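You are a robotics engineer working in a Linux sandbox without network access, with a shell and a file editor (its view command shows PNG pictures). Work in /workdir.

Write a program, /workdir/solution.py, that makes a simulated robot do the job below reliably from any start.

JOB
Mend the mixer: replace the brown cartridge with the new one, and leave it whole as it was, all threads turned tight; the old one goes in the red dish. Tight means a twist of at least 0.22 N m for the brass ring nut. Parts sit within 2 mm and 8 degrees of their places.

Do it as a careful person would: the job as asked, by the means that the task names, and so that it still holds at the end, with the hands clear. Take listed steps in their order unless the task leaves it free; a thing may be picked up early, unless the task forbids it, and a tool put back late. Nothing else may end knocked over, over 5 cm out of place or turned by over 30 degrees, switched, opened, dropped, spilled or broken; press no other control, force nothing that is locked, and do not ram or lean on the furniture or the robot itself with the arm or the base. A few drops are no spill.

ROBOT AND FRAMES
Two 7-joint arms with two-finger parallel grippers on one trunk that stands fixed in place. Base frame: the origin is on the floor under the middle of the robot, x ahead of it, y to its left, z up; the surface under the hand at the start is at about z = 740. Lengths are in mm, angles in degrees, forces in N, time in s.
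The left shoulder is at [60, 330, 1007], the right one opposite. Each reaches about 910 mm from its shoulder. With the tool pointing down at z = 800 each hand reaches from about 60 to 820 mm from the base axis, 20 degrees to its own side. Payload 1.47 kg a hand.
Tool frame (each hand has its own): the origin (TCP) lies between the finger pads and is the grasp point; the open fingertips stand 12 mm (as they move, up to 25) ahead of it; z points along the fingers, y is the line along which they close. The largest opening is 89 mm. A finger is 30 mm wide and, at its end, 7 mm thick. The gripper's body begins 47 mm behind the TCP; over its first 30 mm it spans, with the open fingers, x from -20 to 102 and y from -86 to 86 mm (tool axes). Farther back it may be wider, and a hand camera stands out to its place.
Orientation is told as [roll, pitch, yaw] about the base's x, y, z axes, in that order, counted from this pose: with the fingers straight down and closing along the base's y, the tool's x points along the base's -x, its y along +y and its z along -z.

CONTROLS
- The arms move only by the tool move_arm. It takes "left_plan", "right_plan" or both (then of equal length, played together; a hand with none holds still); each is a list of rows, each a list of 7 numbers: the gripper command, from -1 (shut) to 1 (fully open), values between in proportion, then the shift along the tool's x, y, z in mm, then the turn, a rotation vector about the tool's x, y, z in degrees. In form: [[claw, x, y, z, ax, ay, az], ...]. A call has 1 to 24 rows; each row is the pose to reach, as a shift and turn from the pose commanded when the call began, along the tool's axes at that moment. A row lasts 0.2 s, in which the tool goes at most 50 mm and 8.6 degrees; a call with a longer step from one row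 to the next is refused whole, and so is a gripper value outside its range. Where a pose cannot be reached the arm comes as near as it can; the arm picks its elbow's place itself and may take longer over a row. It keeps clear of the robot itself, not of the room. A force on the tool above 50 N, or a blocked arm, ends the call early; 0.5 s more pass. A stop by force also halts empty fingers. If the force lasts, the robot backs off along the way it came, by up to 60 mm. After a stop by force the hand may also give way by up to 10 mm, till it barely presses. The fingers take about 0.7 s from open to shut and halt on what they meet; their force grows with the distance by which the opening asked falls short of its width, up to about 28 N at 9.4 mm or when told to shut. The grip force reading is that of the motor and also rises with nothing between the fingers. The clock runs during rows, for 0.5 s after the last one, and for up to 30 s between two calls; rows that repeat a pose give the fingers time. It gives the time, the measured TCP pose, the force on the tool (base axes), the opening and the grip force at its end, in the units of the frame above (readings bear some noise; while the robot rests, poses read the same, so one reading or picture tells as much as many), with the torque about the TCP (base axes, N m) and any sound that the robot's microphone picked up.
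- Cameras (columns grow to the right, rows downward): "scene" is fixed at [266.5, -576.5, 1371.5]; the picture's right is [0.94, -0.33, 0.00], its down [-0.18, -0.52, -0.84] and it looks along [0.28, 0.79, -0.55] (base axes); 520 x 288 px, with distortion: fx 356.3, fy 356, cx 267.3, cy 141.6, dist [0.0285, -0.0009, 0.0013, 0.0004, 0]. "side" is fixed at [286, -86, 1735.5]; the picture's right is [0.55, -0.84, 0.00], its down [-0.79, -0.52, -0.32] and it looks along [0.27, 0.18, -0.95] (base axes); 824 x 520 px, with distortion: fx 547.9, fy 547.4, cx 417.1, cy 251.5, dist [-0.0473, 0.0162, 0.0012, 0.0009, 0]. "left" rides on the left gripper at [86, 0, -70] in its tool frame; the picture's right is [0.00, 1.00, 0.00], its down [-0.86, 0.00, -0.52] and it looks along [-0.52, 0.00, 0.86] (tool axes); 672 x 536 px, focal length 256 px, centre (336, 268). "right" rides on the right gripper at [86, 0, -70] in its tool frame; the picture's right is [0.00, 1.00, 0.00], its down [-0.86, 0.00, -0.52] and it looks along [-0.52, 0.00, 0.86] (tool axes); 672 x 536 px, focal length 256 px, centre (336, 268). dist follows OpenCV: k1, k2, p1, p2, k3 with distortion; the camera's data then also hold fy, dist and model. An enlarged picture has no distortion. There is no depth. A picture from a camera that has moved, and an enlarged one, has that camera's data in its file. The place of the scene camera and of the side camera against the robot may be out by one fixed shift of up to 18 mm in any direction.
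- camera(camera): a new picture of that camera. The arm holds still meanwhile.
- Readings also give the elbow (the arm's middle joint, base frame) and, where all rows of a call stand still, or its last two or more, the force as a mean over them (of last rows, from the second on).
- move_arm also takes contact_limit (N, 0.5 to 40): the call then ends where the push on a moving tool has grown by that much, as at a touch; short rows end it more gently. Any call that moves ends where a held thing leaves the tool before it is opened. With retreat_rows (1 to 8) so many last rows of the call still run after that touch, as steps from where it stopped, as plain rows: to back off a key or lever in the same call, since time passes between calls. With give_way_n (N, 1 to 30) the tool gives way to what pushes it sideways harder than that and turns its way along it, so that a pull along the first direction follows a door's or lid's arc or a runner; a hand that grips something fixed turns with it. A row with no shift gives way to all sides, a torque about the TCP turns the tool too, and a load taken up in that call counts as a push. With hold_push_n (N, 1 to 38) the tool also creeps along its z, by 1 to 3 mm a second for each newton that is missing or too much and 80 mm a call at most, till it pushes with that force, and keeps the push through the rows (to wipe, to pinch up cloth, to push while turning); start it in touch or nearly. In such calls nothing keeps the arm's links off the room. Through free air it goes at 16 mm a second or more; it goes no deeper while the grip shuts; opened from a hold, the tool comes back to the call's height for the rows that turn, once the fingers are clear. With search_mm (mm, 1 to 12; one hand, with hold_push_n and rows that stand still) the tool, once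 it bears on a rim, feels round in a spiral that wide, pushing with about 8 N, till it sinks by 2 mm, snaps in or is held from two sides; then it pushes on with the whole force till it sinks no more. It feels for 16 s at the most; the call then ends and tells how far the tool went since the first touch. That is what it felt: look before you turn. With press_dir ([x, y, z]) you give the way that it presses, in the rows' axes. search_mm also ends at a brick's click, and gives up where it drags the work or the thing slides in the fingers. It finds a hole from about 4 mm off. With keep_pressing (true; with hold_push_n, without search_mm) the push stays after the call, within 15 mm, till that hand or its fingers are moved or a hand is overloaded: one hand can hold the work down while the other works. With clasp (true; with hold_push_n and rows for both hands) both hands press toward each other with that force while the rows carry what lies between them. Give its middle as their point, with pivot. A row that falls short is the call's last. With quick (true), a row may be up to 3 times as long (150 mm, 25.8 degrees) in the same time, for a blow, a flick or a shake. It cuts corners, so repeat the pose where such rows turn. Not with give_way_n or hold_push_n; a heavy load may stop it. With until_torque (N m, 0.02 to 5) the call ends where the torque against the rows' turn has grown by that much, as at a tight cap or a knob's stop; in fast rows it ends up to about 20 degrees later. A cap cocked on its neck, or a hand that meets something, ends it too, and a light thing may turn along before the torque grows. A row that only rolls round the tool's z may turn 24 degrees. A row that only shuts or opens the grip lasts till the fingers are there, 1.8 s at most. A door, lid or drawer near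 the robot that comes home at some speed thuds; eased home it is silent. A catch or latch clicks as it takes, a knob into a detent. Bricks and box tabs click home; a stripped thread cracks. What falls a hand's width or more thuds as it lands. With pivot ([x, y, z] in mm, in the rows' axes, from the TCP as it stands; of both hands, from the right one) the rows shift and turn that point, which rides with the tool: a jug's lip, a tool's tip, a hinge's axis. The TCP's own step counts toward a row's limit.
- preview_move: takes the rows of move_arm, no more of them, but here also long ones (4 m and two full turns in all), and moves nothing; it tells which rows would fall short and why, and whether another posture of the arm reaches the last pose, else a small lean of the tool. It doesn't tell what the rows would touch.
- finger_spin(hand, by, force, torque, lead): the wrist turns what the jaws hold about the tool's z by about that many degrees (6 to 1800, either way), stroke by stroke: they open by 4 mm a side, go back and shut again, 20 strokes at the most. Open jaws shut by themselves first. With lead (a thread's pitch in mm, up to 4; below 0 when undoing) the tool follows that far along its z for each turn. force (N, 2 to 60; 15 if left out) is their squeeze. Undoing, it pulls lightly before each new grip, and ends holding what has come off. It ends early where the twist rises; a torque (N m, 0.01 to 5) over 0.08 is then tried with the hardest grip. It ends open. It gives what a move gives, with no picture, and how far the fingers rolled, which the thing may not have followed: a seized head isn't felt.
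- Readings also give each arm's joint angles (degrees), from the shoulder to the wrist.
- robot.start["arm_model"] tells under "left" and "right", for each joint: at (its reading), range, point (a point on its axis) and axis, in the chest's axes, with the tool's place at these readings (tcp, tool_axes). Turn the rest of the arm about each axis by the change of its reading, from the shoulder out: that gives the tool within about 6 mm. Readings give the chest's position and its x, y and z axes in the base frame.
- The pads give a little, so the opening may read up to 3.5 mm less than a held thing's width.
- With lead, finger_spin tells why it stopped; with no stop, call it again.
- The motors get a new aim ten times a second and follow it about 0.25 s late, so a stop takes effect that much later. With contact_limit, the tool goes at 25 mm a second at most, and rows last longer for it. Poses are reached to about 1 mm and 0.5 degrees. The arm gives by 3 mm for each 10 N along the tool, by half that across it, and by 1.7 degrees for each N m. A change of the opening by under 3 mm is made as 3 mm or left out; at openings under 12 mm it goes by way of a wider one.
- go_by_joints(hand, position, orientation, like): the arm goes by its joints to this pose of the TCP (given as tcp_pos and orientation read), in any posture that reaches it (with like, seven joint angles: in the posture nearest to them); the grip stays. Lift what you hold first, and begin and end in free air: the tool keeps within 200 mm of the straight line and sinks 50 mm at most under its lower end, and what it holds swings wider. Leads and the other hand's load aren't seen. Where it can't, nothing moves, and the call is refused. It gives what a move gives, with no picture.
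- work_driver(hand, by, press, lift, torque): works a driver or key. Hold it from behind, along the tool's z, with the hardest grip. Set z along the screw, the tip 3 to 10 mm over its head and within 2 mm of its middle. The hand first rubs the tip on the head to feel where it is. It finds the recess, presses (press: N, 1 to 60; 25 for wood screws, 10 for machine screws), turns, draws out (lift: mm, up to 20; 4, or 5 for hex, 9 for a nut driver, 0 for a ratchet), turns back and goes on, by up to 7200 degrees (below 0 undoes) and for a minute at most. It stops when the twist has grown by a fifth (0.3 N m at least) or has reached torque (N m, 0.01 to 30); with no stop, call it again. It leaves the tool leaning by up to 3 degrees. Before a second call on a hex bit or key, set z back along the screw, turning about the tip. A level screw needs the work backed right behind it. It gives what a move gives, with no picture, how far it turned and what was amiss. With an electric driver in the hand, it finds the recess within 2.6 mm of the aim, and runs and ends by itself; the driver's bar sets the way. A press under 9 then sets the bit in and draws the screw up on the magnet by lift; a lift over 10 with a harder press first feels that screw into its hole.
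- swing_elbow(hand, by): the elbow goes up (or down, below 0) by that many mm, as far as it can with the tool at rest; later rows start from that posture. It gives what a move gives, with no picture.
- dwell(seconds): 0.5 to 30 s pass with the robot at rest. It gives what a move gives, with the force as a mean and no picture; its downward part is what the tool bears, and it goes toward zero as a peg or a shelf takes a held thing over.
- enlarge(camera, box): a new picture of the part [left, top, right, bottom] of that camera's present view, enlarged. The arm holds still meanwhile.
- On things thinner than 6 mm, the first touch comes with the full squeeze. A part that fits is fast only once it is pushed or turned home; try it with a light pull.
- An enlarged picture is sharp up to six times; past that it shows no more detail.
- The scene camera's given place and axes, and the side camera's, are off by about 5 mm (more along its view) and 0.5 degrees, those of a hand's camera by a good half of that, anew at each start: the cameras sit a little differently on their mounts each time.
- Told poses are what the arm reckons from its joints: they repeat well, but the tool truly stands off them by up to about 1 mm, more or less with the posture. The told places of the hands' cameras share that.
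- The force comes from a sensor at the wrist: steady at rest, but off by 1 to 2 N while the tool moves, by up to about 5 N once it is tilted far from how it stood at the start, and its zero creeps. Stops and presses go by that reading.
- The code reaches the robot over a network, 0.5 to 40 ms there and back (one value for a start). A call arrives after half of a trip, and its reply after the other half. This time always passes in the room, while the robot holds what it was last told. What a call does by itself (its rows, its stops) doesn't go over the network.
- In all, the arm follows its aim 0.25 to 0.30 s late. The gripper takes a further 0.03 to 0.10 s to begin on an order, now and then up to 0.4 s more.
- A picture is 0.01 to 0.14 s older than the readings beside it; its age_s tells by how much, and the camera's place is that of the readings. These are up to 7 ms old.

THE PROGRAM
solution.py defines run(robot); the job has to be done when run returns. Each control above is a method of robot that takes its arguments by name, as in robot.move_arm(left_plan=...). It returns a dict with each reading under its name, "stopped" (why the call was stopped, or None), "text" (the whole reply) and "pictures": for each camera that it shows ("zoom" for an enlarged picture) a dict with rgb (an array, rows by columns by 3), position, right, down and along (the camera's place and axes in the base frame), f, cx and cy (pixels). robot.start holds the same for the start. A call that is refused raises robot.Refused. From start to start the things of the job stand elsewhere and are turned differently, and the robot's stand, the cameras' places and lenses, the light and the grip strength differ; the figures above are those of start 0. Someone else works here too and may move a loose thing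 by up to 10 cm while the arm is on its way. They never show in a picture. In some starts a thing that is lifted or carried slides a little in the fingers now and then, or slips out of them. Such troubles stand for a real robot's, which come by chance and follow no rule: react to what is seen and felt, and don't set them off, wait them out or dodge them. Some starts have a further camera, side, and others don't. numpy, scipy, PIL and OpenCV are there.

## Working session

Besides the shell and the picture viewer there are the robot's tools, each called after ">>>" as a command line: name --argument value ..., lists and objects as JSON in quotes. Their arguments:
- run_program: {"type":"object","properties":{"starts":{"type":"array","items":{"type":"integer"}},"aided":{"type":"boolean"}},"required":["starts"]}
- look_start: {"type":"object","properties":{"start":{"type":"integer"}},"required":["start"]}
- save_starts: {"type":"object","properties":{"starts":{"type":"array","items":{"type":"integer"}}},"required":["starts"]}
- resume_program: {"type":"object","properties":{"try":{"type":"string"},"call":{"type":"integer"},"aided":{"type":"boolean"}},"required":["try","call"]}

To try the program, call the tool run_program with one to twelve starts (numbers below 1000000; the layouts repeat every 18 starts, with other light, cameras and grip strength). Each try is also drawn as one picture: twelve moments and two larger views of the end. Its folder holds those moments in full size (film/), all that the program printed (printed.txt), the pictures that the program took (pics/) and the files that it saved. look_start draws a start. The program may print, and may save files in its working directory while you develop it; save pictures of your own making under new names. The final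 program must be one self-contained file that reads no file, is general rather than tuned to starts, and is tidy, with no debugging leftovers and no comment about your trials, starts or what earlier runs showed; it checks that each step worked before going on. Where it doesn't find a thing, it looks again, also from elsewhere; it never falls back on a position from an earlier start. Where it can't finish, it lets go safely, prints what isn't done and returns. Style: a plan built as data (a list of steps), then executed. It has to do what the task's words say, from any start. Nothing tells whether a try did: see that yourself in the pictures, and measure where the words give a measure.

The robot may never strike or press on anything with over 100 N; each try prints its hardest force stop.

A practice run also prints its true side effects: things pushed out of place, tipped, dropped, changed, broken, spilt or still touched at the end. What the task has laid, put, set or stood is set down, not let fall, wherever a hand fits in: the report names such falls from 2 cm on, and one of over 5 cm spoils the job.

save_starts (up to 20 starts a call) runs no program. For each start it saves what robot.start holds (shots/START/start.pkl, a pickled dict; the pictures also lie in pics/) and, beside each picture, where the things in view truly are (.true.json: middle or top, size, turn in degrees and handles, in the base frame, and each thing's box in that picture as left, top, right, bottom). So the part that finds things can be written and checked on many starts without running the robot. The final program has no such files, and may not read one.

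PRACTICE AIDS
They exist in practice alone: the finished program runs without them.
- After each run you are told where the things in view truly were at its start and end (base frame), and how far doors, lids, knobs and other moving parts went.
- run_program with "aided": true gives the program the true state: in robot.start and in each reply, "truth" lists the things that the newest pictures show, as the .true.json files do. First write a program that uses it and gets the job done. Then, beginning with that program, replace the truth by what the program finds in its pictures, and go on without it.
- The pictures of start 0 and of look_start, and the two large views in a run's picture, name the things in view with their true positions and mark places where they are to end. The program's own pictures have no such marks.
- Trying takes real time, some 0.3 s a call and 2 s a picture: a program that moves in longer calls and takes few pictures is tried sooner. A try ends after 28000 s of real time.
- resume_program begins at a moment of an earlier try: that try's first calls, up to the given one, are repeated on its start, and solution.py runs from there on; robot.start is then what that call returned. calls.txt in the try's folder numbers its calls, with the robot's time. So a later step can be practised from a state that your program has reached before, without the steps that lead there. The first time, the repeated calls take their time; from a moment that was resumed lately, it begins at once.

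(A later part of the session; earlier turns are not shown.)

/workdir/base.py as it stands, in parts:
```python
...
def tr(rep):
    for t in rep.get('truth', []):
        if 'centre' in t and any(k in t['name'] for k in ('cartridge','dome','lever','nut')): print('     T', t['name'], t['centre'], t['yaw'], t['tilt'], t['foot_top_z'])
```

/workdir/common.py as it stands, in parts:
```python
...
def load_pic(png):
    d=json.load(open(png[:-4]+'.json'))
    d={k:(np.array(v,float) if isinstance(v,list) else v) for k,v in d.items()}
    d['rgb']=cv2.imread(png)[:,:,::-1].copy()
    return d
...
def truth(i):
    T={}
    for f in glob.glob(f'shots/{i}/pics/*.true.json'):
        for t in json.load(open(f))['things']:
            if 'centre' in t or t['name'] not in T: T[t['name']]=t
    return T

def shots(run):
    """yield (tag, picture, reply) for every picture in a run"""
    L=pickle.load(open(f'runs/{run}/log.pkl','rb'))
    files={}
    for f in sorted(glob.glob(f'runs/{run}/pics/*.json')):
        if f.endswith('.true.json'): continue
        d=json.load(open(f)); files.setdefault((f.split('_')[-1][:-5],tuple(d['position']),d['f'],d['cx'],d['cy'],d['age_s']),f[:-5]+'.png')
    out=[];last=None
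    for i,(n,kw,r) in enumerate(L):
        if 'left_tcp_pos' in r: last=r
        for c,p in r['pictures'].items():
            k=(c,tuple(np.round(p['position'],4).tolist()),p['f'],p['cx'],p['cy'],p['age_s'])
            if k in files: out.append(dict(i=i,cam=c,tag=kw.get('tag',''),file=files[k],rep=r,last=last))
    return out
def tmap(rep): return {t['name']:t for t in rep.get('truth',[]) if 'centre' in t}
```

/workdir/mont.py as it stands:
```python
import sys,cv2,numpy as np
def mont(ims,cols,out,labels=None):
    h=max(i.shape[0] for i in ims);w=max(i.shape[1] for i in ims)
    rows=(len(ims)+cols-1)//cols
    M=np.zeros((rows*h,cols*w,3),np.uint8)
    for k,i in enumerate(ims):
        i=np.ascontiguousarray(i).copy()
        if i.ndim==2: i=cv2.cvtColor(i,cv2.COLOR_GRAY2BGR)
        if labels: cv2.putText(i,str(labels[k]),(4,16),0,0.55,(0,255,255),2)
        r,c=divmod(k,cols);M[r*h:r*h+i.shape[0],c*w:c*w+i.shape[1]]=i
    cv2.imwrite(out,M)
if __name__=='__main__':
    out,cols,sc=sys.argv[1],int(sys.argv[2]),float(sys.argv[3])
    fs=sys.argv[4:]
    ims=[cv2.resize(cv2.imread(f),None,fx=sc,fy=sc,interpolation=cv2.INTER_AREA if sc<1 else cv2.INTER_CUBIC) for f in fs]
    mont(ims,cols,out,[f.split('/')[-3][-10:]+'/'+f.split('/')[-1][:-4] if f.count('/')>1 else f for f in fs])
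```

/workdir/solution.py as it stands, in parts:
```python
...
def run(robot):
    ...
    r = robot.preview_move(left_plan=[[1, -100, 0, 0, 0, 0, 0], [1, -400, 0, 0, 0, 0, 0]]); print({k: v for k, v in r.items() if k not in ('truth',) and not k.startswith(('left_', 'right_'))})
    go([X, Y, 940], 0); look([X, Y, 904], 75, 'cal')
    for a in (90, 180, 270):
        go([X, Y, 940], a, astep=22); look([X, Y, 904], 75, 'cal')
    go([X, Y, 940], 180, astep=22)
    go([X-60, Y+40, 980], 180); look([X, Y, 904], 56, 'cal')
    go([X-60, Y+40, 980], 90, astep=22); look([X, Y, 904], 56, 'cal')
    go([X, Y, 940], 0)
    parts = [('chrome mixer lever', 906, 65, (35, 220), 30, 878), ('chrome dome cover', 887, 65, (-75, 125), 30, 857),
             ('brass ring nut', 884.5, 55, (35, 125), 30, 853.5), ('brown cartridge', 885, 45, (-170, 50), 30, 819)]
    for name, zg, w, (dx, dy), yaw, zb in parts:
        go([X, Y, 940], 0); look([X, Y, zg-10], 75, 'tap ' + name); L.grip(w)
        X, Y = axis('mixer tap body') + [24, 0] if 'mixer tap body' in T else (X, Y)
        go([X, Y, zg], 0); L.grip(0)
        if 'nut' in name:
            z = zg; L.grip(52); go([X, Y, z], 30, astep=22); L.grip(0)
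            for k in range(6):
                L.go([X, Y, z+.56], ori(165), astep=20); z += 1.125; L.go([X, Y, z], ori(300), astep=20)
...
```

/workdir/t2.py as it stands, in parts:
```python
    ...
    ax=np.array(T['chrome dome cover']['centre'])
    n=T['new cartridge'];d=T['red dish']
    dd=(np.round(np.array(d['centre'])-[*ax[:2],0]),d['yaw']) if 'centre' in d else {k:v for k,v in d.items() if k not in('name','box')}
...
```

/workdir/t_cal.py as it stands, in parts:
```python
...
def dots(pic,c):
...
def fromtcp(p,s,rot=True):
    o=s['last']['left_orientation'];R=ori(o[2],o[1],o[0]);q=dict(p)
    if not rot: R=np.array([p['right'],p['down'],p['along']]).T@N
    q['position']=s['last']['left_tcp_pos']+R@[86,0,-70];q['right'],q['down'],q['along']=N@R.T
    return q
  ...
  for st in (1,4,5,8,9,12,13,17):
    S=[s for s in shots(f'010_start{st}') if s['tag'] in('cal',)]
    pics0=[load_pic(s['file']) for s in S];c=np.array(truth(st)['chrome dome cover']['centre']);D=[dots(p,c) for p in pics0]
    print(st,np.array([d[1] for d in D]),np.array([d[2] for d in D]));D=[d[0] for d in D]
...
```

View /workdir/v/m.png

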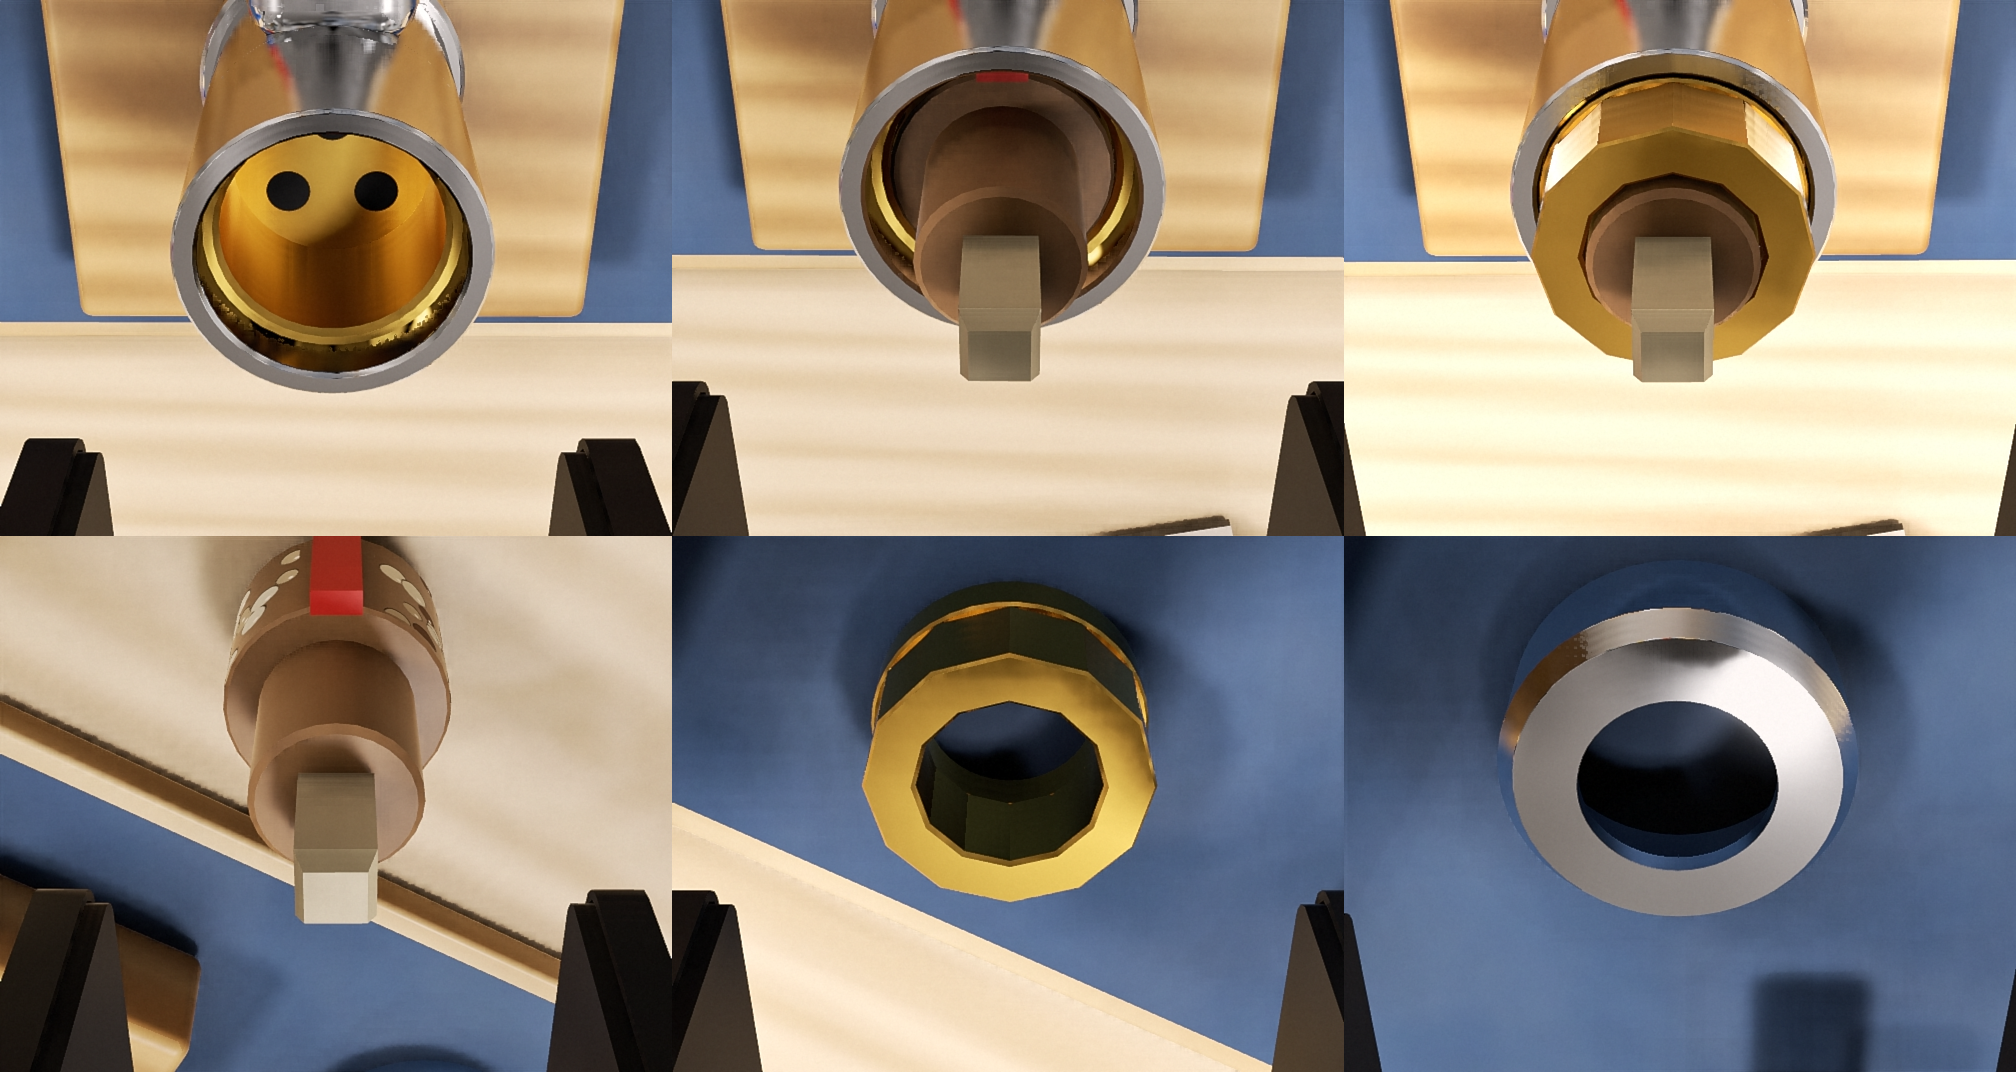

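View /workdir/v/m2.png

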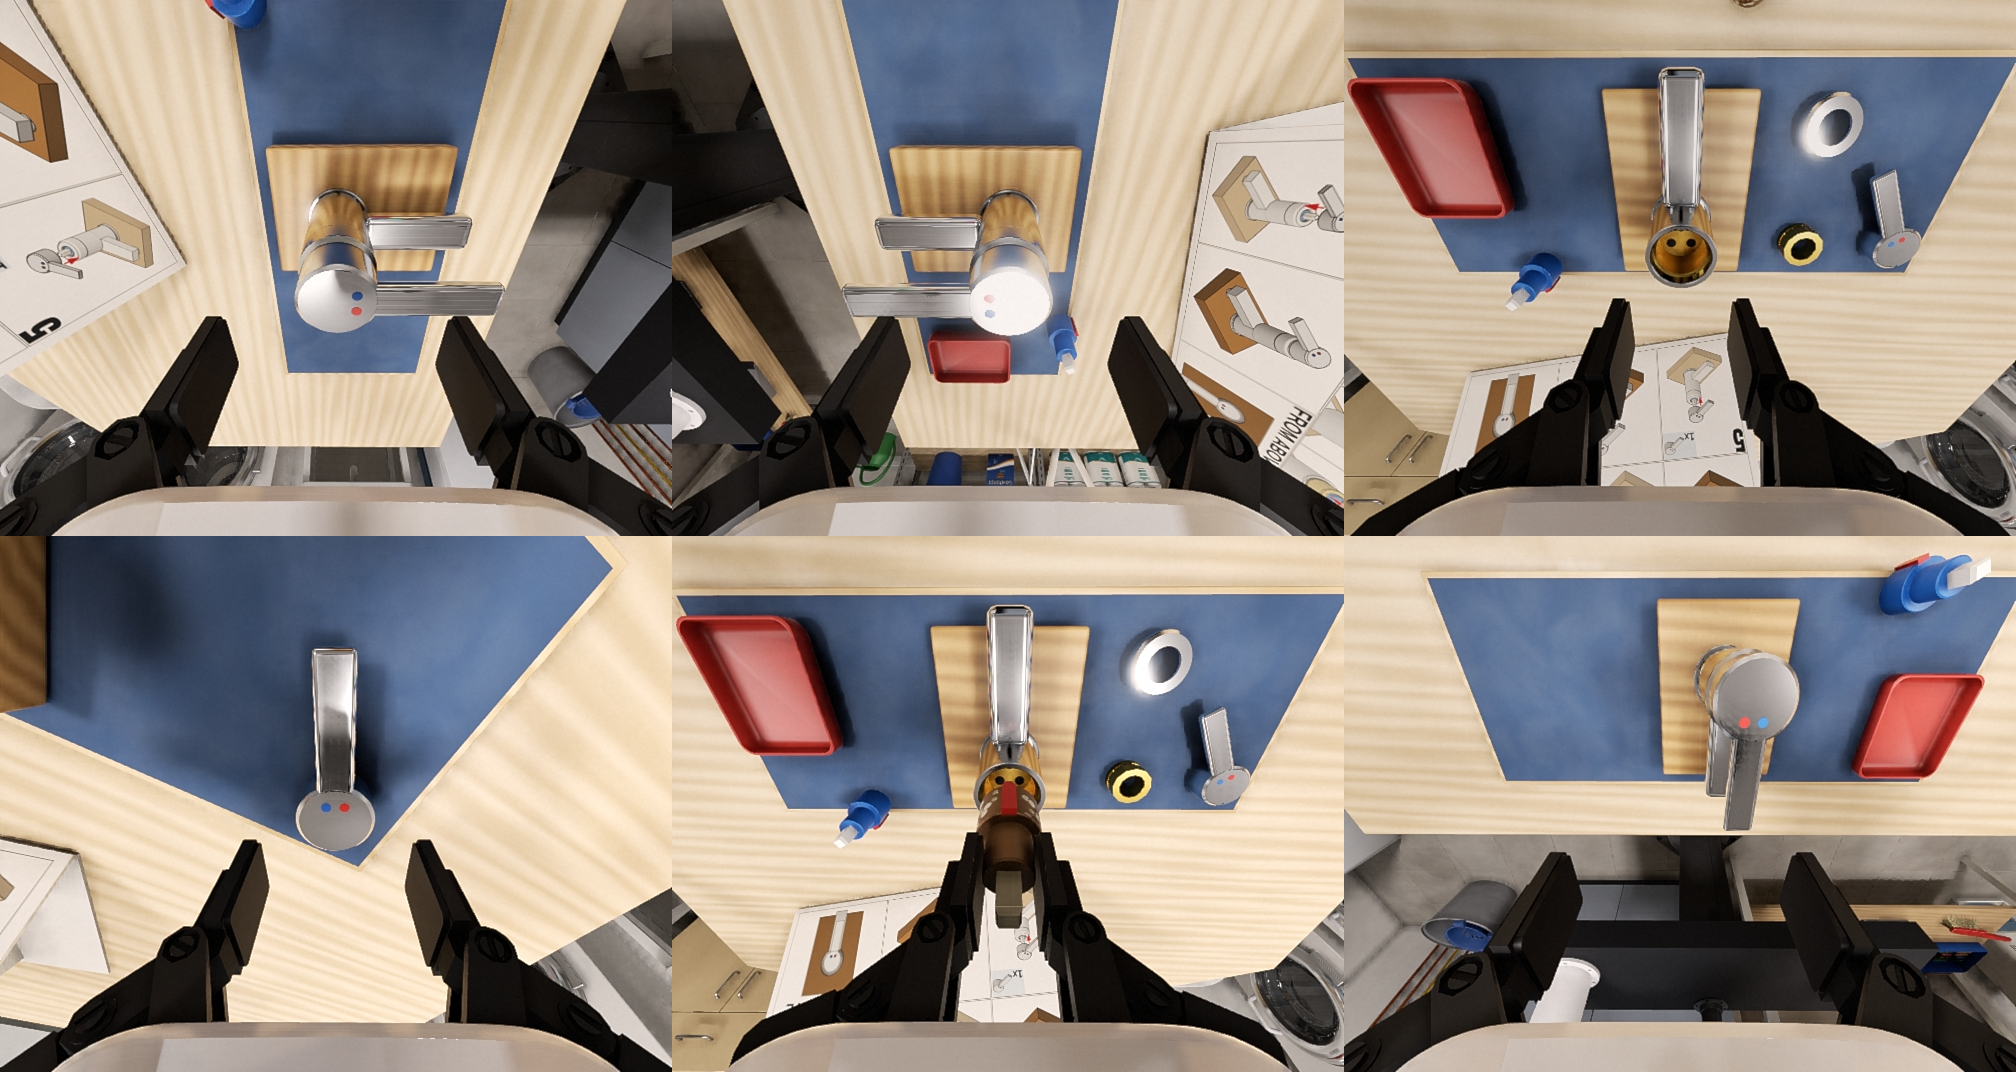

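```bash
mkdir -p /workdir/src; cd /workdir; cat > src/a_head.py <<'E'
"""Mend the mixer tap: take it apart, swap the cartridge and build it up again.

The hand cameras find every part by matching a small edge model of it, on the table as well
as between the fingers.  The job is the list of steps in PLAN, at the end of this file.
Lengths are in mm, angles in degrees, forces in N; a pose is a 4 x 4 matrix.
"""
import itertools
import math
from dataclasses import dataclass, field

import cv2
import numpy as np
from scipy.optimize import least_squares
from scipy.spatial.transform import Rotation

TABLE = 740.0
BOARD = TABLE + 9
DISH_FLOOR = BOARD + 4
RIM = BOARD + 108
THREAD_PITCH = 1.5
MAX_OPENING = 89.0


class Trouble(Exception):
    """A step cannot be finished."""


# ---------------------------------------------------------------- geometry

def pose(at=(0, 0, 0), yaw=0.0, pitch=0.0, roll=0.0):
    result = np.eye(4)
    result[:3, :3] = Rotation.from_euler('xyz', [roll, pitch, yaw], degrees=True).as_matrix()
    result[:3, 3] = at
    return result


def tool_pose(at, yaw=0.0, pitch=0.0, roll=0.0):
    """The pose of a hand; with all angles zero its fingers point straight down."""
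    return pose(at, yaw, pitch, roll) @ np.diag([-1.0, 1.0, -1.0, 1.0])


def tool_angles(tool):
    """Yaw, pitch and roll of a hand."""
    upright = tool[:3, :3] @ np.diag([-1.0, 1.0, -1.0])
    return Rotation.from_matrix(upright).as_euler('xyz', degrees=True)[::-1]


def moved(frame, shift=(0, 0, 0), turn=(0, 0, 0)):
    """The frame shifted, and turned about its own origin, along the outer axes."""
    result = frame.copy()
    result[:3, :3] = Rotation.from_rotvec(turn, degrees=True).as_matrix() @ frame[:3, :3]
    result[:3, 3] += shift
    return result


def apply(frame, points):
    return np.asarray(points, float) @ frame[:3, :3].T + frame[:3, 3]


def inverse(frame):
    return np.linalg.inv(frame)


def place_of(frame):
    return frame[:3, 3].copy()


def heading(frame):
    return math.degrees(math.atan2(frame[1, 0], frame[0, 0]))


def tilt(frame):
    return math.degrees(math.acos(np.clip(frame[2, 2], -1, 1)))


def apart(one, other):
    """Level distance between the origins of two frames."""
    return float(np.linalg.norm(one[:2, 3] - other[:2, 3]))


def wrap(angle, period=360.0):
    return (angle + period / 2) % period - period / 2


def span(half, step):
    return np.arange(-round(half / step), round(half / step) + 1) * step


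def grid(*axes):
    return np.stack(np.meshgrid(*axes, indexing='ij'), -1).reshape(-1, len(axes)).astype(float)


def level(angle, radius=1.0):
    angle = np.radians(angle)
    return np.stack([np.cos(angle), np.sin(angle), 0 * angle], -1) * radius


E
cat > src/b_shapes.py <<'E'
# ---------------------------------------------------------------- models of the things
# A model's origin is the middle of its foot; x points along its handle, key or spout.

def ring(radius, z, corners=48, at=(0, 0)):
    return polygon(level(np.arange(corners) * 360 / corners, radius) + [*at, z])


def polygon(points):
    return list(zip(points, np.roll(points, -1, axis=0)))


def rectangle(x0, x1, half_width, z):
    return polygon([(x0, -half_width, z), (x1, -half_width, z), (x1, half_width, z), (x0, half_width, z)])


def mirrored(start, end):
    return [(start, end), (np.multiply(start, (1, -1, 1)), np.multiply(end, (1, -1, 1)))]


@dataclass
class Shape:
    """Edges to look for, and the solids that may hide them."""
    edges: list
    walls: list = ()      # (radius, z0, z1): round walls, seen by their outline
    tubes: list = ()      # (inner radius, outer radius, z0, z1)
    boxes: list = ()      # (lowest corner, highest corner)

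    def outline(self, eye, spacing):
        """Points on the edges that show from eye, and the edges' directions there."""
        segments = list(self.edges)
        bearing = math.degrees(math.atan2(eye[1], eye[0]))
        for radius, z0, z1 in self.walls:
            graze = math.degrees(math.acos(min(1.0, radius / math.hypot(*eye[:2]))))
            for foot in level(bearing + np.array([-graze, graze]), radius):
                segments.append((foot + (0, 0, z0), foot + (0, 0, z1)))
        start, end = np.array(segments, float).transpose(1, 0, 2)
        length = np.linalg.norm(end - start, axis=1)
        marks = np.arange(spacing / 2, length.sum(), spacing)
        index = np.searchsorted(np.cumsum(length), marks)
        along = (end - start)[index] / length[index, None]
        points = end[index] - along * (np.cumsum(length)[index] - marks)[:, None]
        ray = (eye - points) / np.linalg.norm(eye - points, axis=1, keepdims=True)
        probe = points[:, None] + ray[:, None] * np.geomspace(1, 90, 40)[:, None]
        radius, z = np.hypot(probe[..., 0], probe[..., 1]), probe[..., 2]
        hidden = np.zeros(z.shape, bool)
        for inner, outer, z0, z1 in self.tubes:
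            hidden |= (radius >= inner) & (radius < outer - 0.3) & (z > z0) & (z < z1 - 0.2)
        for low, high in self.boxes:
            hidden |= ((probe > np.add(low, 0.2)) & (probe < np.subtract(high, 0.2))).all(-1)
        shown = ~hidden.any(1)
        return points[shown], along[shown]


def stem(z):
    """Edges of a cartridge's square stem, whose top is at z."""
    posts = [((x, y, z - 20), (x, y, z - 2.5)) for x in (-5, 5) for y in (-5, 5)]
    return posts + rectangle(-4, 4, 4, z) + rectangle(-5, 5, 5, z - 20)


def cartridge(edges):
    return Shape(ring(17.5, 0.5) + ring(17.5, 29.3) + ring(12, 30) + ring(12, 55.3) + edges,
                 walls=[(17.5, 1, 29), (12, 30, 55)], tubes=[(0, 17.5, 0, 29.3), (0, 12, 0, 55.3)],
                 boxes=[((-5, -5, 55), (5, 5, 74))])


DOTS = np.array([(10, -5, 26.2), (10, 5, 26.2)])      # the red one, then the blue one
KEY = mirrored((19.5, 3, 1), (19.5, 3, 29)) + [((16.7, -3, 30), (16.7, 3, 30))]
HUB = Shape(ring(21, 26) + ring(22.5, 24), tubes=[(0, 22.5, 0, 24), (0, 21, 0, 26)])
LEVER = Shape(HUB.edges + ring(2.8, 26.2, 12, DOTS[0, :2]) + ring(2.8, 26.2, 12, DOTS[1, :2])
              + mirrored((24, 10, 20), (82, 10, 20)), tubes=HUB.tubes)
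DOME = Shape(ring(20.5, 20) + ring(12.7, 20) + ring(23.5, 16), tubes=[(13.5, 23.5, 0, 16), (13.5, 20.5, 0, 20)])
NUT = Shape(ring(19.5, 23, 12) + ring(13, 23, 12))
ROUND_NUT = Shape(ring(19.2, 23) + ring(12.8, 23))
CARTRIDGE = cartridge(stem(76) + KEY)
ROUND_CARTRIDGE = cartridge([])
ROUND_CARTRIDGE.walls.append((5.8, 57, 75))
MOUTH = Shape(ring(23.5, -0.7) + ring(20.3, 0))
BLOCK = Shape(rectangle(-60, 108, 60, -90), tubes=[(0, 26, -90, 0)], boxes=[((0, -14, -60), (115, 14, -15))])
DISH = Shape(rectangle(-55, 55, 45, 22) + rectangle(-52, 52, 42, 22))


E
cat > src/c_vision.py <<'E'
# ---------------------------------------------------------------- seeing

CAMERA_MOUNT = pose((86, 0, -70), pitch=-31.16) @ pose(yaw=90)


def hand_boxes(opening):
    """The fingers, their links and the palm as boxes in the tool frame."""
    half = opening / 2
    boxes = [((-25, -90, -90), (28, 90, -45))]
    for side in (-1, 1):
        for depth, z0, z1 in ((14, -25, fingertip(opening) + 1), (45, -50, -8)):
            y0, y1 = sorted((side * half, side * (half + depth)))
            boxes.append(((-16, y0, z0), (16, y1, z1)))
    return boxes


def fingertip(opening):
    """How far the fingertips stand ahead of the TCP."""
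    return float(np.interp(opening, [24, 40, 56, 70, 89], [25.4, 24.4, 22.2, 18.9, 12.6]))


class View:
    """A hand camera's picture with the camera's pose."""

    def __init__(self, picture, tool, mount, opening):
        self.rgb = np.asarray(picture['rgb'], np.float32)
        self.focal = picture['f']
        self.centre = np.array([picture['cx'], picture['cy']])
        self.size = np.array(self.rgb.shape[1::-1])
        self.tool, self.mount, self.opening = tool, mount, opening
        self.fields = {}

    @property
    def camera(self):
        return self.tool @ self.mount

    def project(self, points):
        local = apply(inverse(self.camera), points)
        return self.centre + self.focal * local[..., :2] / np.maximum(local[..., 2:], 1.0)

    def on_plane(self, pixels, z):
        rays = np.insert((np.asarray(pixels) - self.centre) / self.focal, 2, 1, axis=-1) @ self.camera[:3, :3].T
        eye = place_of(self.camera)
        return eye + rays * ((z - eye[2]) / np.minimum(rays[..., 2:], -1e-3))

    def scale(self, point):
        """Pixels for each mm at this point."""
        return self.focal / max(30.0, apply(inverse(self.camera), point)[2])

    def shows(self, points):
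        """Whether the points are in the picture and not behind the hand."""
        pixels = self.project(points)
        free = ((pixels > 1) & (pixels < self.size - 2)).all(-1)
        eye = place_of(self.mount)
        ray = apply(inverse(self.tool), points) - eye + 1e-9
        for corners in hand_boxes(self.opening):
            low, high = ((np.array(corner) - eye) / ray for corner in corners)
            free &= np.minimum(low, high).max(-1) > np.minimum(np.maximum(low, high).min(-1), 1)
        return free

    def sample(self, pixels, image=None):
        pixels = np.asarray(pixels, np.float32)
        flat = pixels.reshape(-1, pixels.shape[-2], 2)
        values = cv2.remap(self.rgb if image is None else image, flat, None, cv2.INTER_LINEAR)
        return values.reshape(pixels.shape[:-1] + (-1,))

    def colours(self, points):
        return self.sample(self.project(points))

    def edge_field(self, blur):
        """Edge direction at each pixel as (cos, sin) of its double angle, short where it is weak."""
        blur = round(max(blur, 0.7), 1)
        if blur not in self.fields:
            image = cv2.GaussianBlur(np.log(self.rgb + 25), (0, 0), blur)
            gx, gy = (cv2.Sobel(image, -1, *order, scale=blur / 8) for order in ((1, 0), (0, 1)))
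            xx, yy, xy = (gx * gx).sum(2), (gy * gy).sum(2), (gx * gy).sum(2)
            self.fields[blur] = np.dstack([xx - yy, 2 * xy]) / (xx + yy + 0.04 ** 2)[..., None]
        return self.fields[blur]

    def edge_points(self, shape, frame, spacing):
        """A shape's visible edge points in the room, with the edges' normals in the picture."""
        points, along = shape.outline(apply(inverse(frame), place_of(self.camera)), spacing)
        points, ahead = apply(frame, points), apply(frame, points + 0.1 * along)
        tangent = self.project(ahead) - self.project(points)
        normal = tangent[:, ::-1] * (1, -1) / (np.linalg.norm(tangent, axis=1, keepdims=True) + 1e-9)
        return points, normal

    def scores(self, shape, frame, shifts, step):
        """How well the shape's edges are met (1 at best) for each shift of its frame."""
        scale = self.scale(place_of(frame))
        points, normal = self.edge_points(shape, frame, max(1.5, 2 / scale, step))
        shown = self.shows(points)
        count = max(shown.sum(), 0.7 * len(shown), 1)
        if not shown.any():
            return np.zeros(len(shifts))
        points, (nx, ny) = points[shown], normal[shown].T
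        found = self.sample(self.project(points + shifts[:, None]), self.edge_field(0.6 * step * scale))
        return (found[..., 0] @ (nx * nx - ny * ny) + found[..., 1] @ (2 * nx * ny)) / count

    def score(self, shape, frame):
        return float(self.scores(shape, frame, np.zeros((1, 3)), 0.6)[0])

    def scan(self, shape, frames, shifts, step):
        """The best shift of each frame, as (score, frame), best first."""
        found = []
        for frame in frames:
            scores = self.scores(shape, frame, shifts, step)
            found.append((float(scores.max()), moved(frame, shifts[scores.argmax()])))
        return sorted(found, key=lambda hit: -hit[0])

    def refine(self, shape, frame, slack, axes=np.eye(3), reaches=(2, 1.4, 1, 0.7, 0.5, 0.5)):
        """Pull the shape onto the picture's edges; slack holds three shifts and three turns along axes."""
        image = np.log(self.rgb + 25)
        scale = self.scale(place_of(frame))
        change = np.zeros(6)

        def changed(by):
            return moved(frame, axes @ by[:3], axes @ by[3:])

        for reach in reaches:
            now = changed(change)
            points, normal = self.edge_points(shape, now, max(0.7, 1.5 / scale))
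            shown = self.shows(points)
            if shown.sum() < 12:
                break
            points, normal = points[shown], normal[shown]
            pixels = self.project(points)
            reach = max(reach * scale, 1.5)
            offsets = np.linspace(-1.5, 1.5, 25) * reach
            soft = cv2.GaussianBlur(image, (0, 0), max(0.6, reach / 5))
            profile = self.sample(pixels[:, None] + normal[:, None] * offsets[:, None], soft)
            slope = np.linalg.norm(np.gradient(profile, axis=1), axis=2)
            peak = (slope >= np.roll(slope, 1, 1)) & (slope >= np.roll(slope, -1, 1))
            peak[:, [0, -1]] = False
            merit = peak * np.sqrt(slope) * np.exp(-0.5 * (offsets / reach) ** 2)
            best, rows = merit.argmax(1).clip(1, 23), np.arange(len(points))
            before, top, after = (slope[rows, best + k] for k in (-1, 0, 1))
            fraction = (0.5 * (after - before) / np.maximum(2 * top - before - after, 1e-9)).clip(-0.5, 0.5)
            miss = (offsets[best] + fraction * reach / 8) / scale
            weight = peak.any(1) * top ** 2 / (top ** 2 + 0.015 ** 2)
            local = apply(inverse(now), points)
            jacobian = np.stack([((self.project(apply(changed(change + 0.01 * unit), local)) - pixels)
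                                  * normal).sum(1) / 0.01 / scale for unit in np.eye(6)], 1)
            stiffness, step = np.diag(np.asarray(slack, float) ** -2), np.zeros(6)
            for _ in range(5):
                trust = weight / (1 + ((miss - jacobian @ step) / (0.35 * reach / scale)) ** 2) / 0.7 ** 2
                step = np.linalg.solve(jacobian.T * trust @ jacobian + stiffness,
                                       jacobian.T * trust @ miss - stiffness @ change)
            change = change + step
        return changed(change)


E
cat > lib.py <<'E'
import glob as _g
for _f in sorted(_g.glob('/workdir/src/[a-h]_*.py')): exec(compile(open(_f).read(),_f,'exec'))
import pickle,json,sys
from mont import mont
import common
np.set_printoptions(precision=2,suppress=True,linewidth=200)
CAL=pickle.load(open('/workdir/cal010.pkl','rb'))
def view_of(s,mount,side='left'):
    p=common.load_pic(s['file']);l=s['last'];o=l[side+'_orientation']
    return View(p,tool_pose(l[side+'_tcp_pos'],o[2],o[1],o[0]),mount,l[side+'_width'])
_M={}
def mount010(st):
    if st not in _M:
        import t_cal
        S=[s for s in common.shots(f'010_start{st}') if s['tag']=='cal']
        c=np.array(common.truth(st)['chrome dome cover']['centre']);D=[t_cal.dots(common.load_pic(s['file']),c)[0] for s in S]
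        V=[view_of(s,CAMERA_MOUNT) for s in S]
        def res(x):
            r=[]
            for v,d in zip(V,D):
                v.mount=moved(CAMERA_MOUNT,x[:3],x[3:6]);r+=list((v.project(x[6:].reshape(2,3))-np.array(d)).ravel()/v.focal*130)
            return np.r_[np.array(r)/0.2,x[:3]/2.5,x[3:6]/.3,(x[8]-904.2)/.05,(x[11]-904.2)/.05]
        x=least_squares(res,np.r_[np.zeros(6),c[0]-10,c[1]+6,904,c[0]-10,c[1]-6,904]).x
        _M[st]=moved(CAMERA_MOUNT,x[:3],x[3:6])
    return _M[st]
try: _M.update(pickle.load(open('/workdir/mounts.pkl','rb')))
except Exception: pass
def draw(v,items,scale=1):
    im=np.ascontiguousarray(v.rgb[:,:,::-1].astype(np.uint8))
    if scale!=1: im=cv2.resize(im,None,fx=scale,fy=scale,interpolation=cv2.INTER_CUBIC if scale>1 else cv2.INTER_AREA)
    for shape,frame in items:
        if frame is None: continue
        P,n=v.edge_points(shape,frame,max(.7,4/scale/v.scale(place_of(frame))));sh=v.shows(P)
        for (x,y),k in zip((v.project(P)+.5)*scale-.5,sh):
            if abs(x)<5000 and abs(y)<5000: cv2.circle(im,(int(x*16),int(y*16)),14,(0,255,0) if k else (255,0,255),-1,cv2.LINE_AA,4)
    return im
NAMES={'chrome mixer lever':('LEVER',13),'chrome dome cover':('DOME',10),'brass ring nut':('NUT',11.5),'brown cartridge':('CARTRIDGE',38),'new cartridge':('CARTRIDGE',38)}
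def truth_frame(t):
    n=t['name'];yaw=t['yaw']-90;c=np.array(t['centre'],float)
    if 'lever' in n: c=c-level(yaw,31.2)
    c[2]=t['foot_top_z'][0]
    return pose(c,yaw)
E
cat > t5.py <<'E'
from lib import *
import lib
for st in (1,4,5,8,9,12,13,17): print(st,(inverse(CAMERA_MOUNT)@mount010(st))[:3,3])
pickle.dump(lib._M,open('mounts.pkl','wb'))
print(CAMERA_MOUNT)
S={s['i']:s for s in common.shots('010_start1') if s['cam']=='zoom'}
ims=[]
for i,n in ((11,'chrome mixer lever'),(228,'chrome mixer lever'),(208,'chrome dome cover'),(164,'brass ring nut'),(144,'brown cartridge'),(136,None)):
    v=view_of(S[i],mount010(1))
    if n:
        t=common.tmap(S[i]['rep'])[n];sh=globals()[NAMES[n][0]];f=truth_frame(t)
    else: sh=MOUTH;f=pose((677,40,RIM),180)
    g=v.refine(sh,f,(5,5,.2,.1,.1,10))
    print(i,n,place_of(f),heading(f),place_of(g),heading(g),v.score(sh,g))
    ims.append(draw(v,[(sh,g)]+([(BLOCK,g)] if not n else [])))
mont(ims,3,'v/m.png')
E
python t5.py
```

```text
1 [-0.39 -0.04  3.59]
4 [-0.14 -2.38  0.44]
5 [ 0.21 -0.21 -1.31]
8 [-1.67 -0.83 -1.75]
9 [1.05 0.96 4.34]
12 [ 1.51  1.53 -4.65]
13 [-2.71  1.35  3.08]
17 [-1.27  2.18  0.47]
[[  0.    -0.86  -0.52  86.  ]
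 [  1.     0.     0.     0.  ]
 [  0.    -0.52   0.86 -70.  ]
 [  0.     0.     0.     1.  ]]
11 chrome mixer lever [677.2  40.  878. ] -180.0 [676.89  39.8  877.95] -179.71762738571053 0.7067443072988168
228 chrome mixer lever [712.02 259.6  749.  ] -150.0 [711.47 259.58 749.05] -149.7386032043687 0.7776141108546243
208 chrome dome cover [603. 166. 749.] -150.0 [601.51 165.15 748.98] -150.71733171303404 0.44917519450082233
164 brass ring nut [713. 165. 749.] -180.0 [712.16 165.   749.09] 179.72826540304794 0.9598419150302746
144 brown cartridge [506.  89. 740.] -150.0 [506.94  89.92 739.99] -147.528962925401 0.7319892206462391
136 None [677.  40. 857.] 180.0 [676.36  40.07 857.12] 179.32437688039022 0.6363947431225117
```

View /workdir/v/m.png

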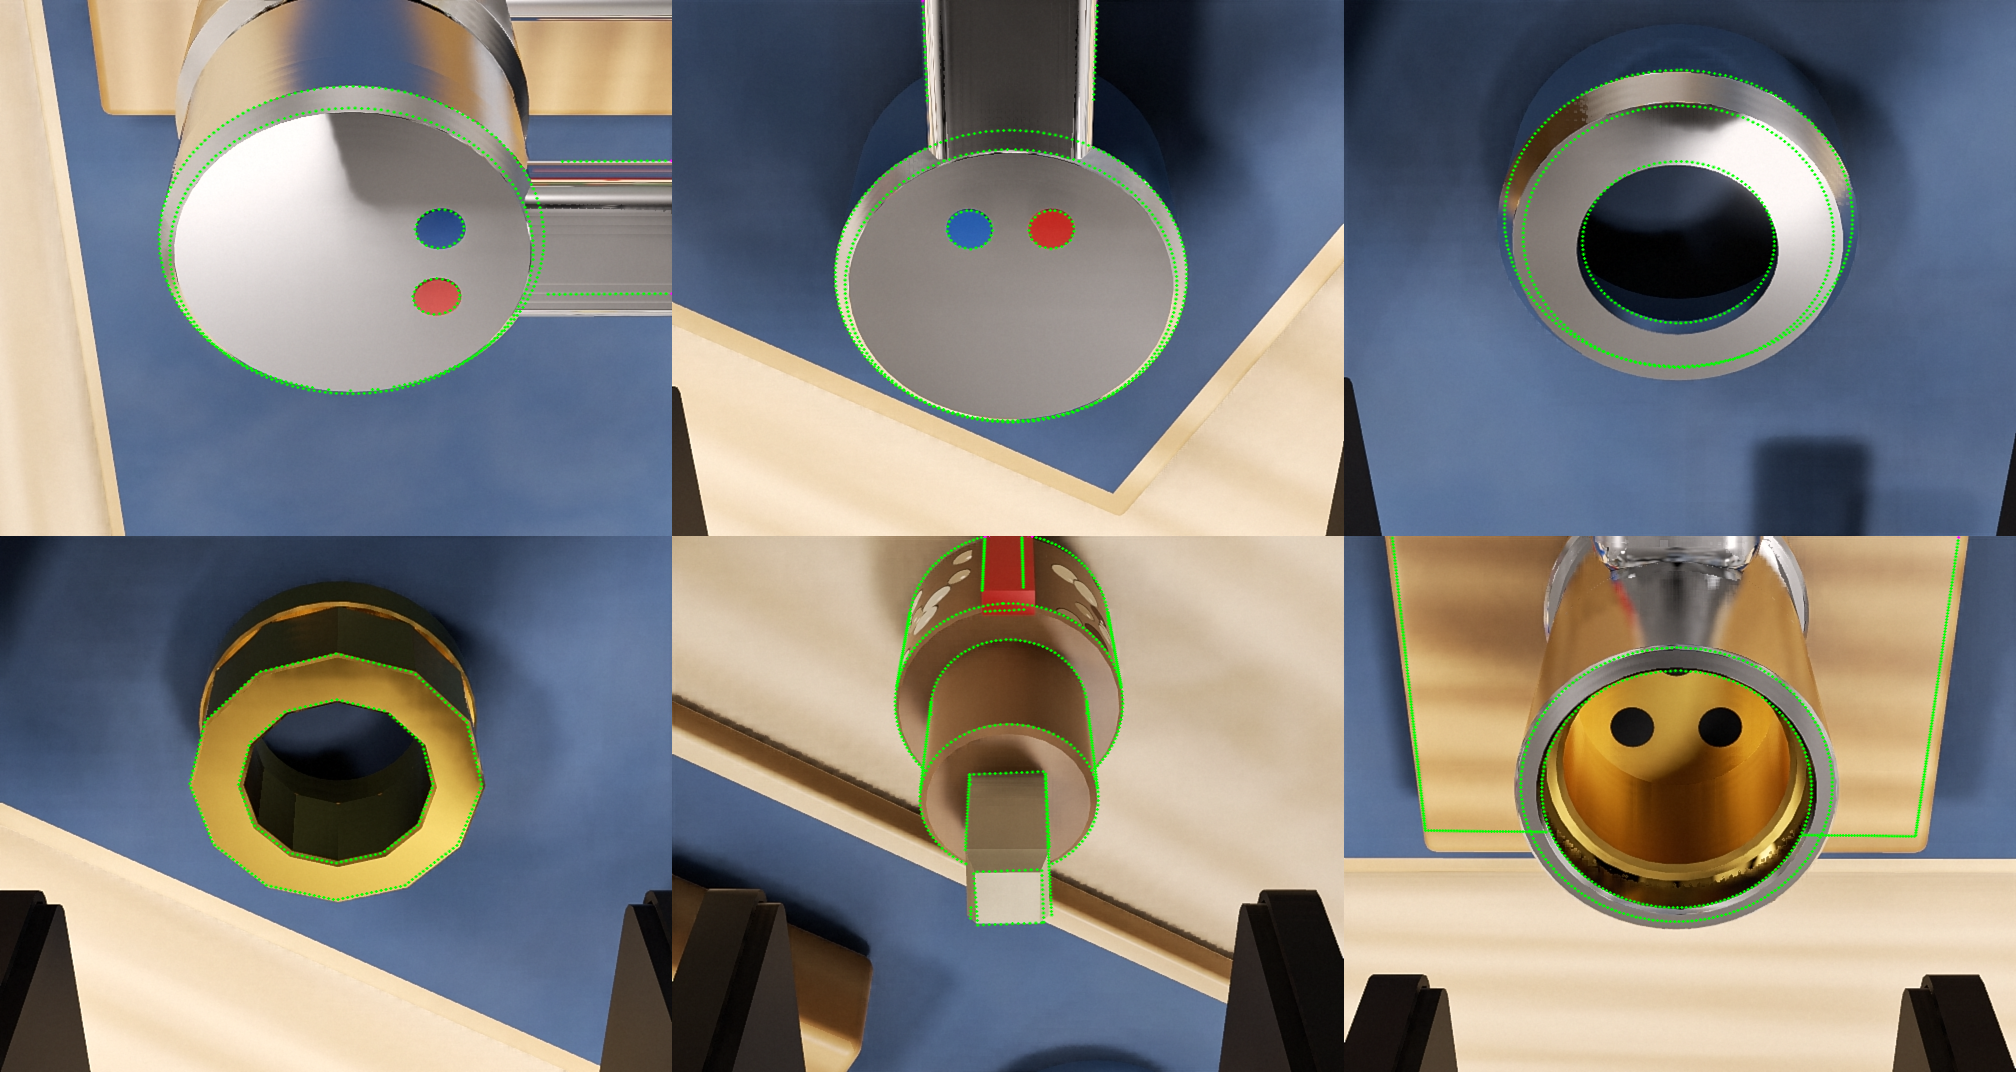

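```bash
cd /workdir; cat > t6.py <<'E'
from lib import *
from scipy.ndimage import maximum_filter
def ringmap(v,c,rs,zs,angs):
    img=cv2.GaussianBlur(np.log(v.rgb+25),(0,0),1.0)
    b=math.degrees(math.atan2(*(place_of(v.camera)-c)[1::-1]))
    u=level(b+angs);t=level(b+angs+90)
    P=c+rs[:,None,None,None]*u+zs[None,:,None,None]*np.array([0,0,1.])
    p=v.project(P);tt=v.project(P+.1*t)-p;n=tt[...,::-1]*(1,-1);n/=np.linalg.norm(n,axis=-1,keepdims=True)
    d=np.linalg.norm(v.sample(p+n,img)-v.sample(p-n,img),axis=-1)
    return np.sqrt(d).mean(-1)
AX={}
for st in (1,5,8,9,12,13,17):
    S=[s for s in common.shots(f'010_start{st}') if s['tag']=='cal']
    c=np.array(common.truth(st)['chrome dome cover']['centre'],float);c[2]=878
    D=Shape(ring(2.8, 26.2, 12, DOTS[0, :2]) + ring(2.8, 26.2, 12, DOTS[1, :2]))
    F=[view_of(s,mount010(st)).refine(D,pose(c,180),(5,5,.01,.01,.01,.3)) for s in S]
    AX[st]=np.mean([place_of(f) for f in F],0)*(1,1,0)
rs=np.arange(10,27,.1)
for tag,z0,z1 in (('cal',868,908),('tap chrome dome cover',865,882),('tap brass ring nut',850,878),('bore',842,862),('tap brown cartridge',845,880)):
    zs=np.arange(z0,z1,.1)
    for nm,angs in (('full',np.arange(0,360,4.)),('near',np.arange(-90,90,3.))):
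        M=0
        for st in AX:
            for s in [s for s in common.shots(f'010_start{st}') if s['tag']==tag][:6]:
                M=M+ringmap(view_of(s,mount010(st)),AX[st],rs,zs,angs)
        pk=np.argwhere((M==maximum_filter(M,7)));pk=sorted(pk,key=lambda k:-M[tuple(k)])[:6]
        print(tag,nm,[(round(float(rs[i]),1),round(float(zs[j]),1),round(float(M[i,j]/np.median(M)),1)) for i,j in pk])
pickle.dump(AX,open('ax.pkl','wb'))
E
python t6.py
```

```text
Traceback (most recent call last):
  File "/workdir/t6.py", line 25, in <module>
    M=M+ringmap(view_of(s,mount010(st)),AX[st],rs,zs,angs)
        ~~~~~~~^^^^^^^^^^^^^^^^^^^^^^^^^^^^^^^^^^^^^^^^^^^
  File "/workdir/t6.py", line 9, in ringmap
    d=np.linalg.norm(v.sample(p+n,img)-v.sample(p-n,img),axis=-1)
                     ~~~~~~~~^^^^^^^^^
  File "/workdir/src/c_vision.py", line 64, in sample
    values = cv2.remap(self.rgb if image is None else image, flat, None, cv2.INTER_LINEAR)
cv2.error: OpenCV(4.12.0) /io/opencv/modules/imgproc/src/imgwarp.cpp:1713: error: (-215:Assertion failed) dst.cols < SHRT_MAX && dst.rows < SHRT_MAX && src.cols < SHRT_MAX && src.rows < SHRT_MAX in function 'remap'
```

```bash
cd /workdir; python - <<'E'
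import re
s=open('src/c_vision.py').read()
old=s[s.index("        pixels = np.asarray(pixels, np.float32)\n        flat"):s.index("    def colours")]
new='''        count = pixels.size // 2
        sheet = np.zeros((count // 1000 + 1, 1000, 2), np.float32)
        sheet.reshape(-1, 2)[:count] = pixels.reshape(-1, 2)
        values = cv2.remap(self.rgb if image is None else image, sheet, None, cv2.INTER_LINEAR)
        return values.reshape(sheet.size // 2, -1)[:count].reshape(pixels.shape[:-1] + (-1,))

'''
open('src/c_vision.py','w').write(s.replace(old,new))
E
time python t6.py
```

```text
cal full [(20.5, 904.1, 4.0), (22.5, 902.0, 3.8), (22.5, 879.1, 2.1), (22.4, 878.1, 2.1), (24.5, 873.4, 1.8), (22.5, 883.6, 1.5)]
cal near [(20.5, 904.1, 3.1), (22.5, 879.2, 2.8), (22.5, 902.0, 2.8), (22.3, 877.7, 2.7), (24.5, 873.4, 2.2), (22.6, 883.9, 1.8)]
tap chrome dome cover full [(13.3, 876.9, 3.5), (11.1, 875.2, 2.7), (12.0, 874.1, 2.7), (21.9, 876.6, 2.7), (12.7, 878.3, 2.5), (11.8, 876.7, 2.4)]
tap chrome dome cover near [(13.4, 877.1, 4.8), (11.0, 872.4, 3.3), (11.2, 875.4, 3.3), (13.3, 879.4, 3.2), (22.0, 876.7, 2.5), (24.6, 873.3, 2.2)]
tap brass ring nut full [(20.2, 855.5, 2.6), (12.9, 871.8, 2.6), (21.0, 857.2, 2.5), (12.0, 873.4, 2.5), (19.3, 871.5, 2.5), (20.8, 858.4, 2.4)]
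tap brass ring nut near [(20.2, 856.8, 3.4), (20.2, 856.3, 3.4), (20.1, 855.3, 3.4), (21.0, 857.3, 3.3), (19.5, 853.5, 3.3), (21.0, 858.9, 3.3)]
bore full [(20.8, 855.9, 2.5), (19.2, 852.1, 2.0), (18.8, 851.1, 1.9), (20.6, 848.0, 1.7), (17.7, 847.7, 1.7), (20.9, 847.5, 1.7)]
bore near [(20.8, 856.2, 2.9), (20.3, 855.0, 2.7), (18.9, 851.4, 2.5), (18.1, 842.0, 1.8), (24.3, 856.7, 1.7), (24.3, 857.5, 1.7)]
tap brown cartridge full [(21.0, 857.2, 2.2), (21.1, 856.8, 2.2), (18.6, 849.7, 2.1), (19.4, 851.9, 2.0), (20.2, 853.9, 1.9), (17.8, 847.8, 1.8)]
tap brown cartridge near [(21.0, 856.3, 2.4), (20.4, 854.6, 2.3), (18.8, 850.4, 2.3), (19.4, 852.0, 2.2), (17.8, 847.9, 2.2), (17.2, 846.5, 2.1)]
real	2m17.734s
user	1m49.030s
sys	0m37.:00s
```

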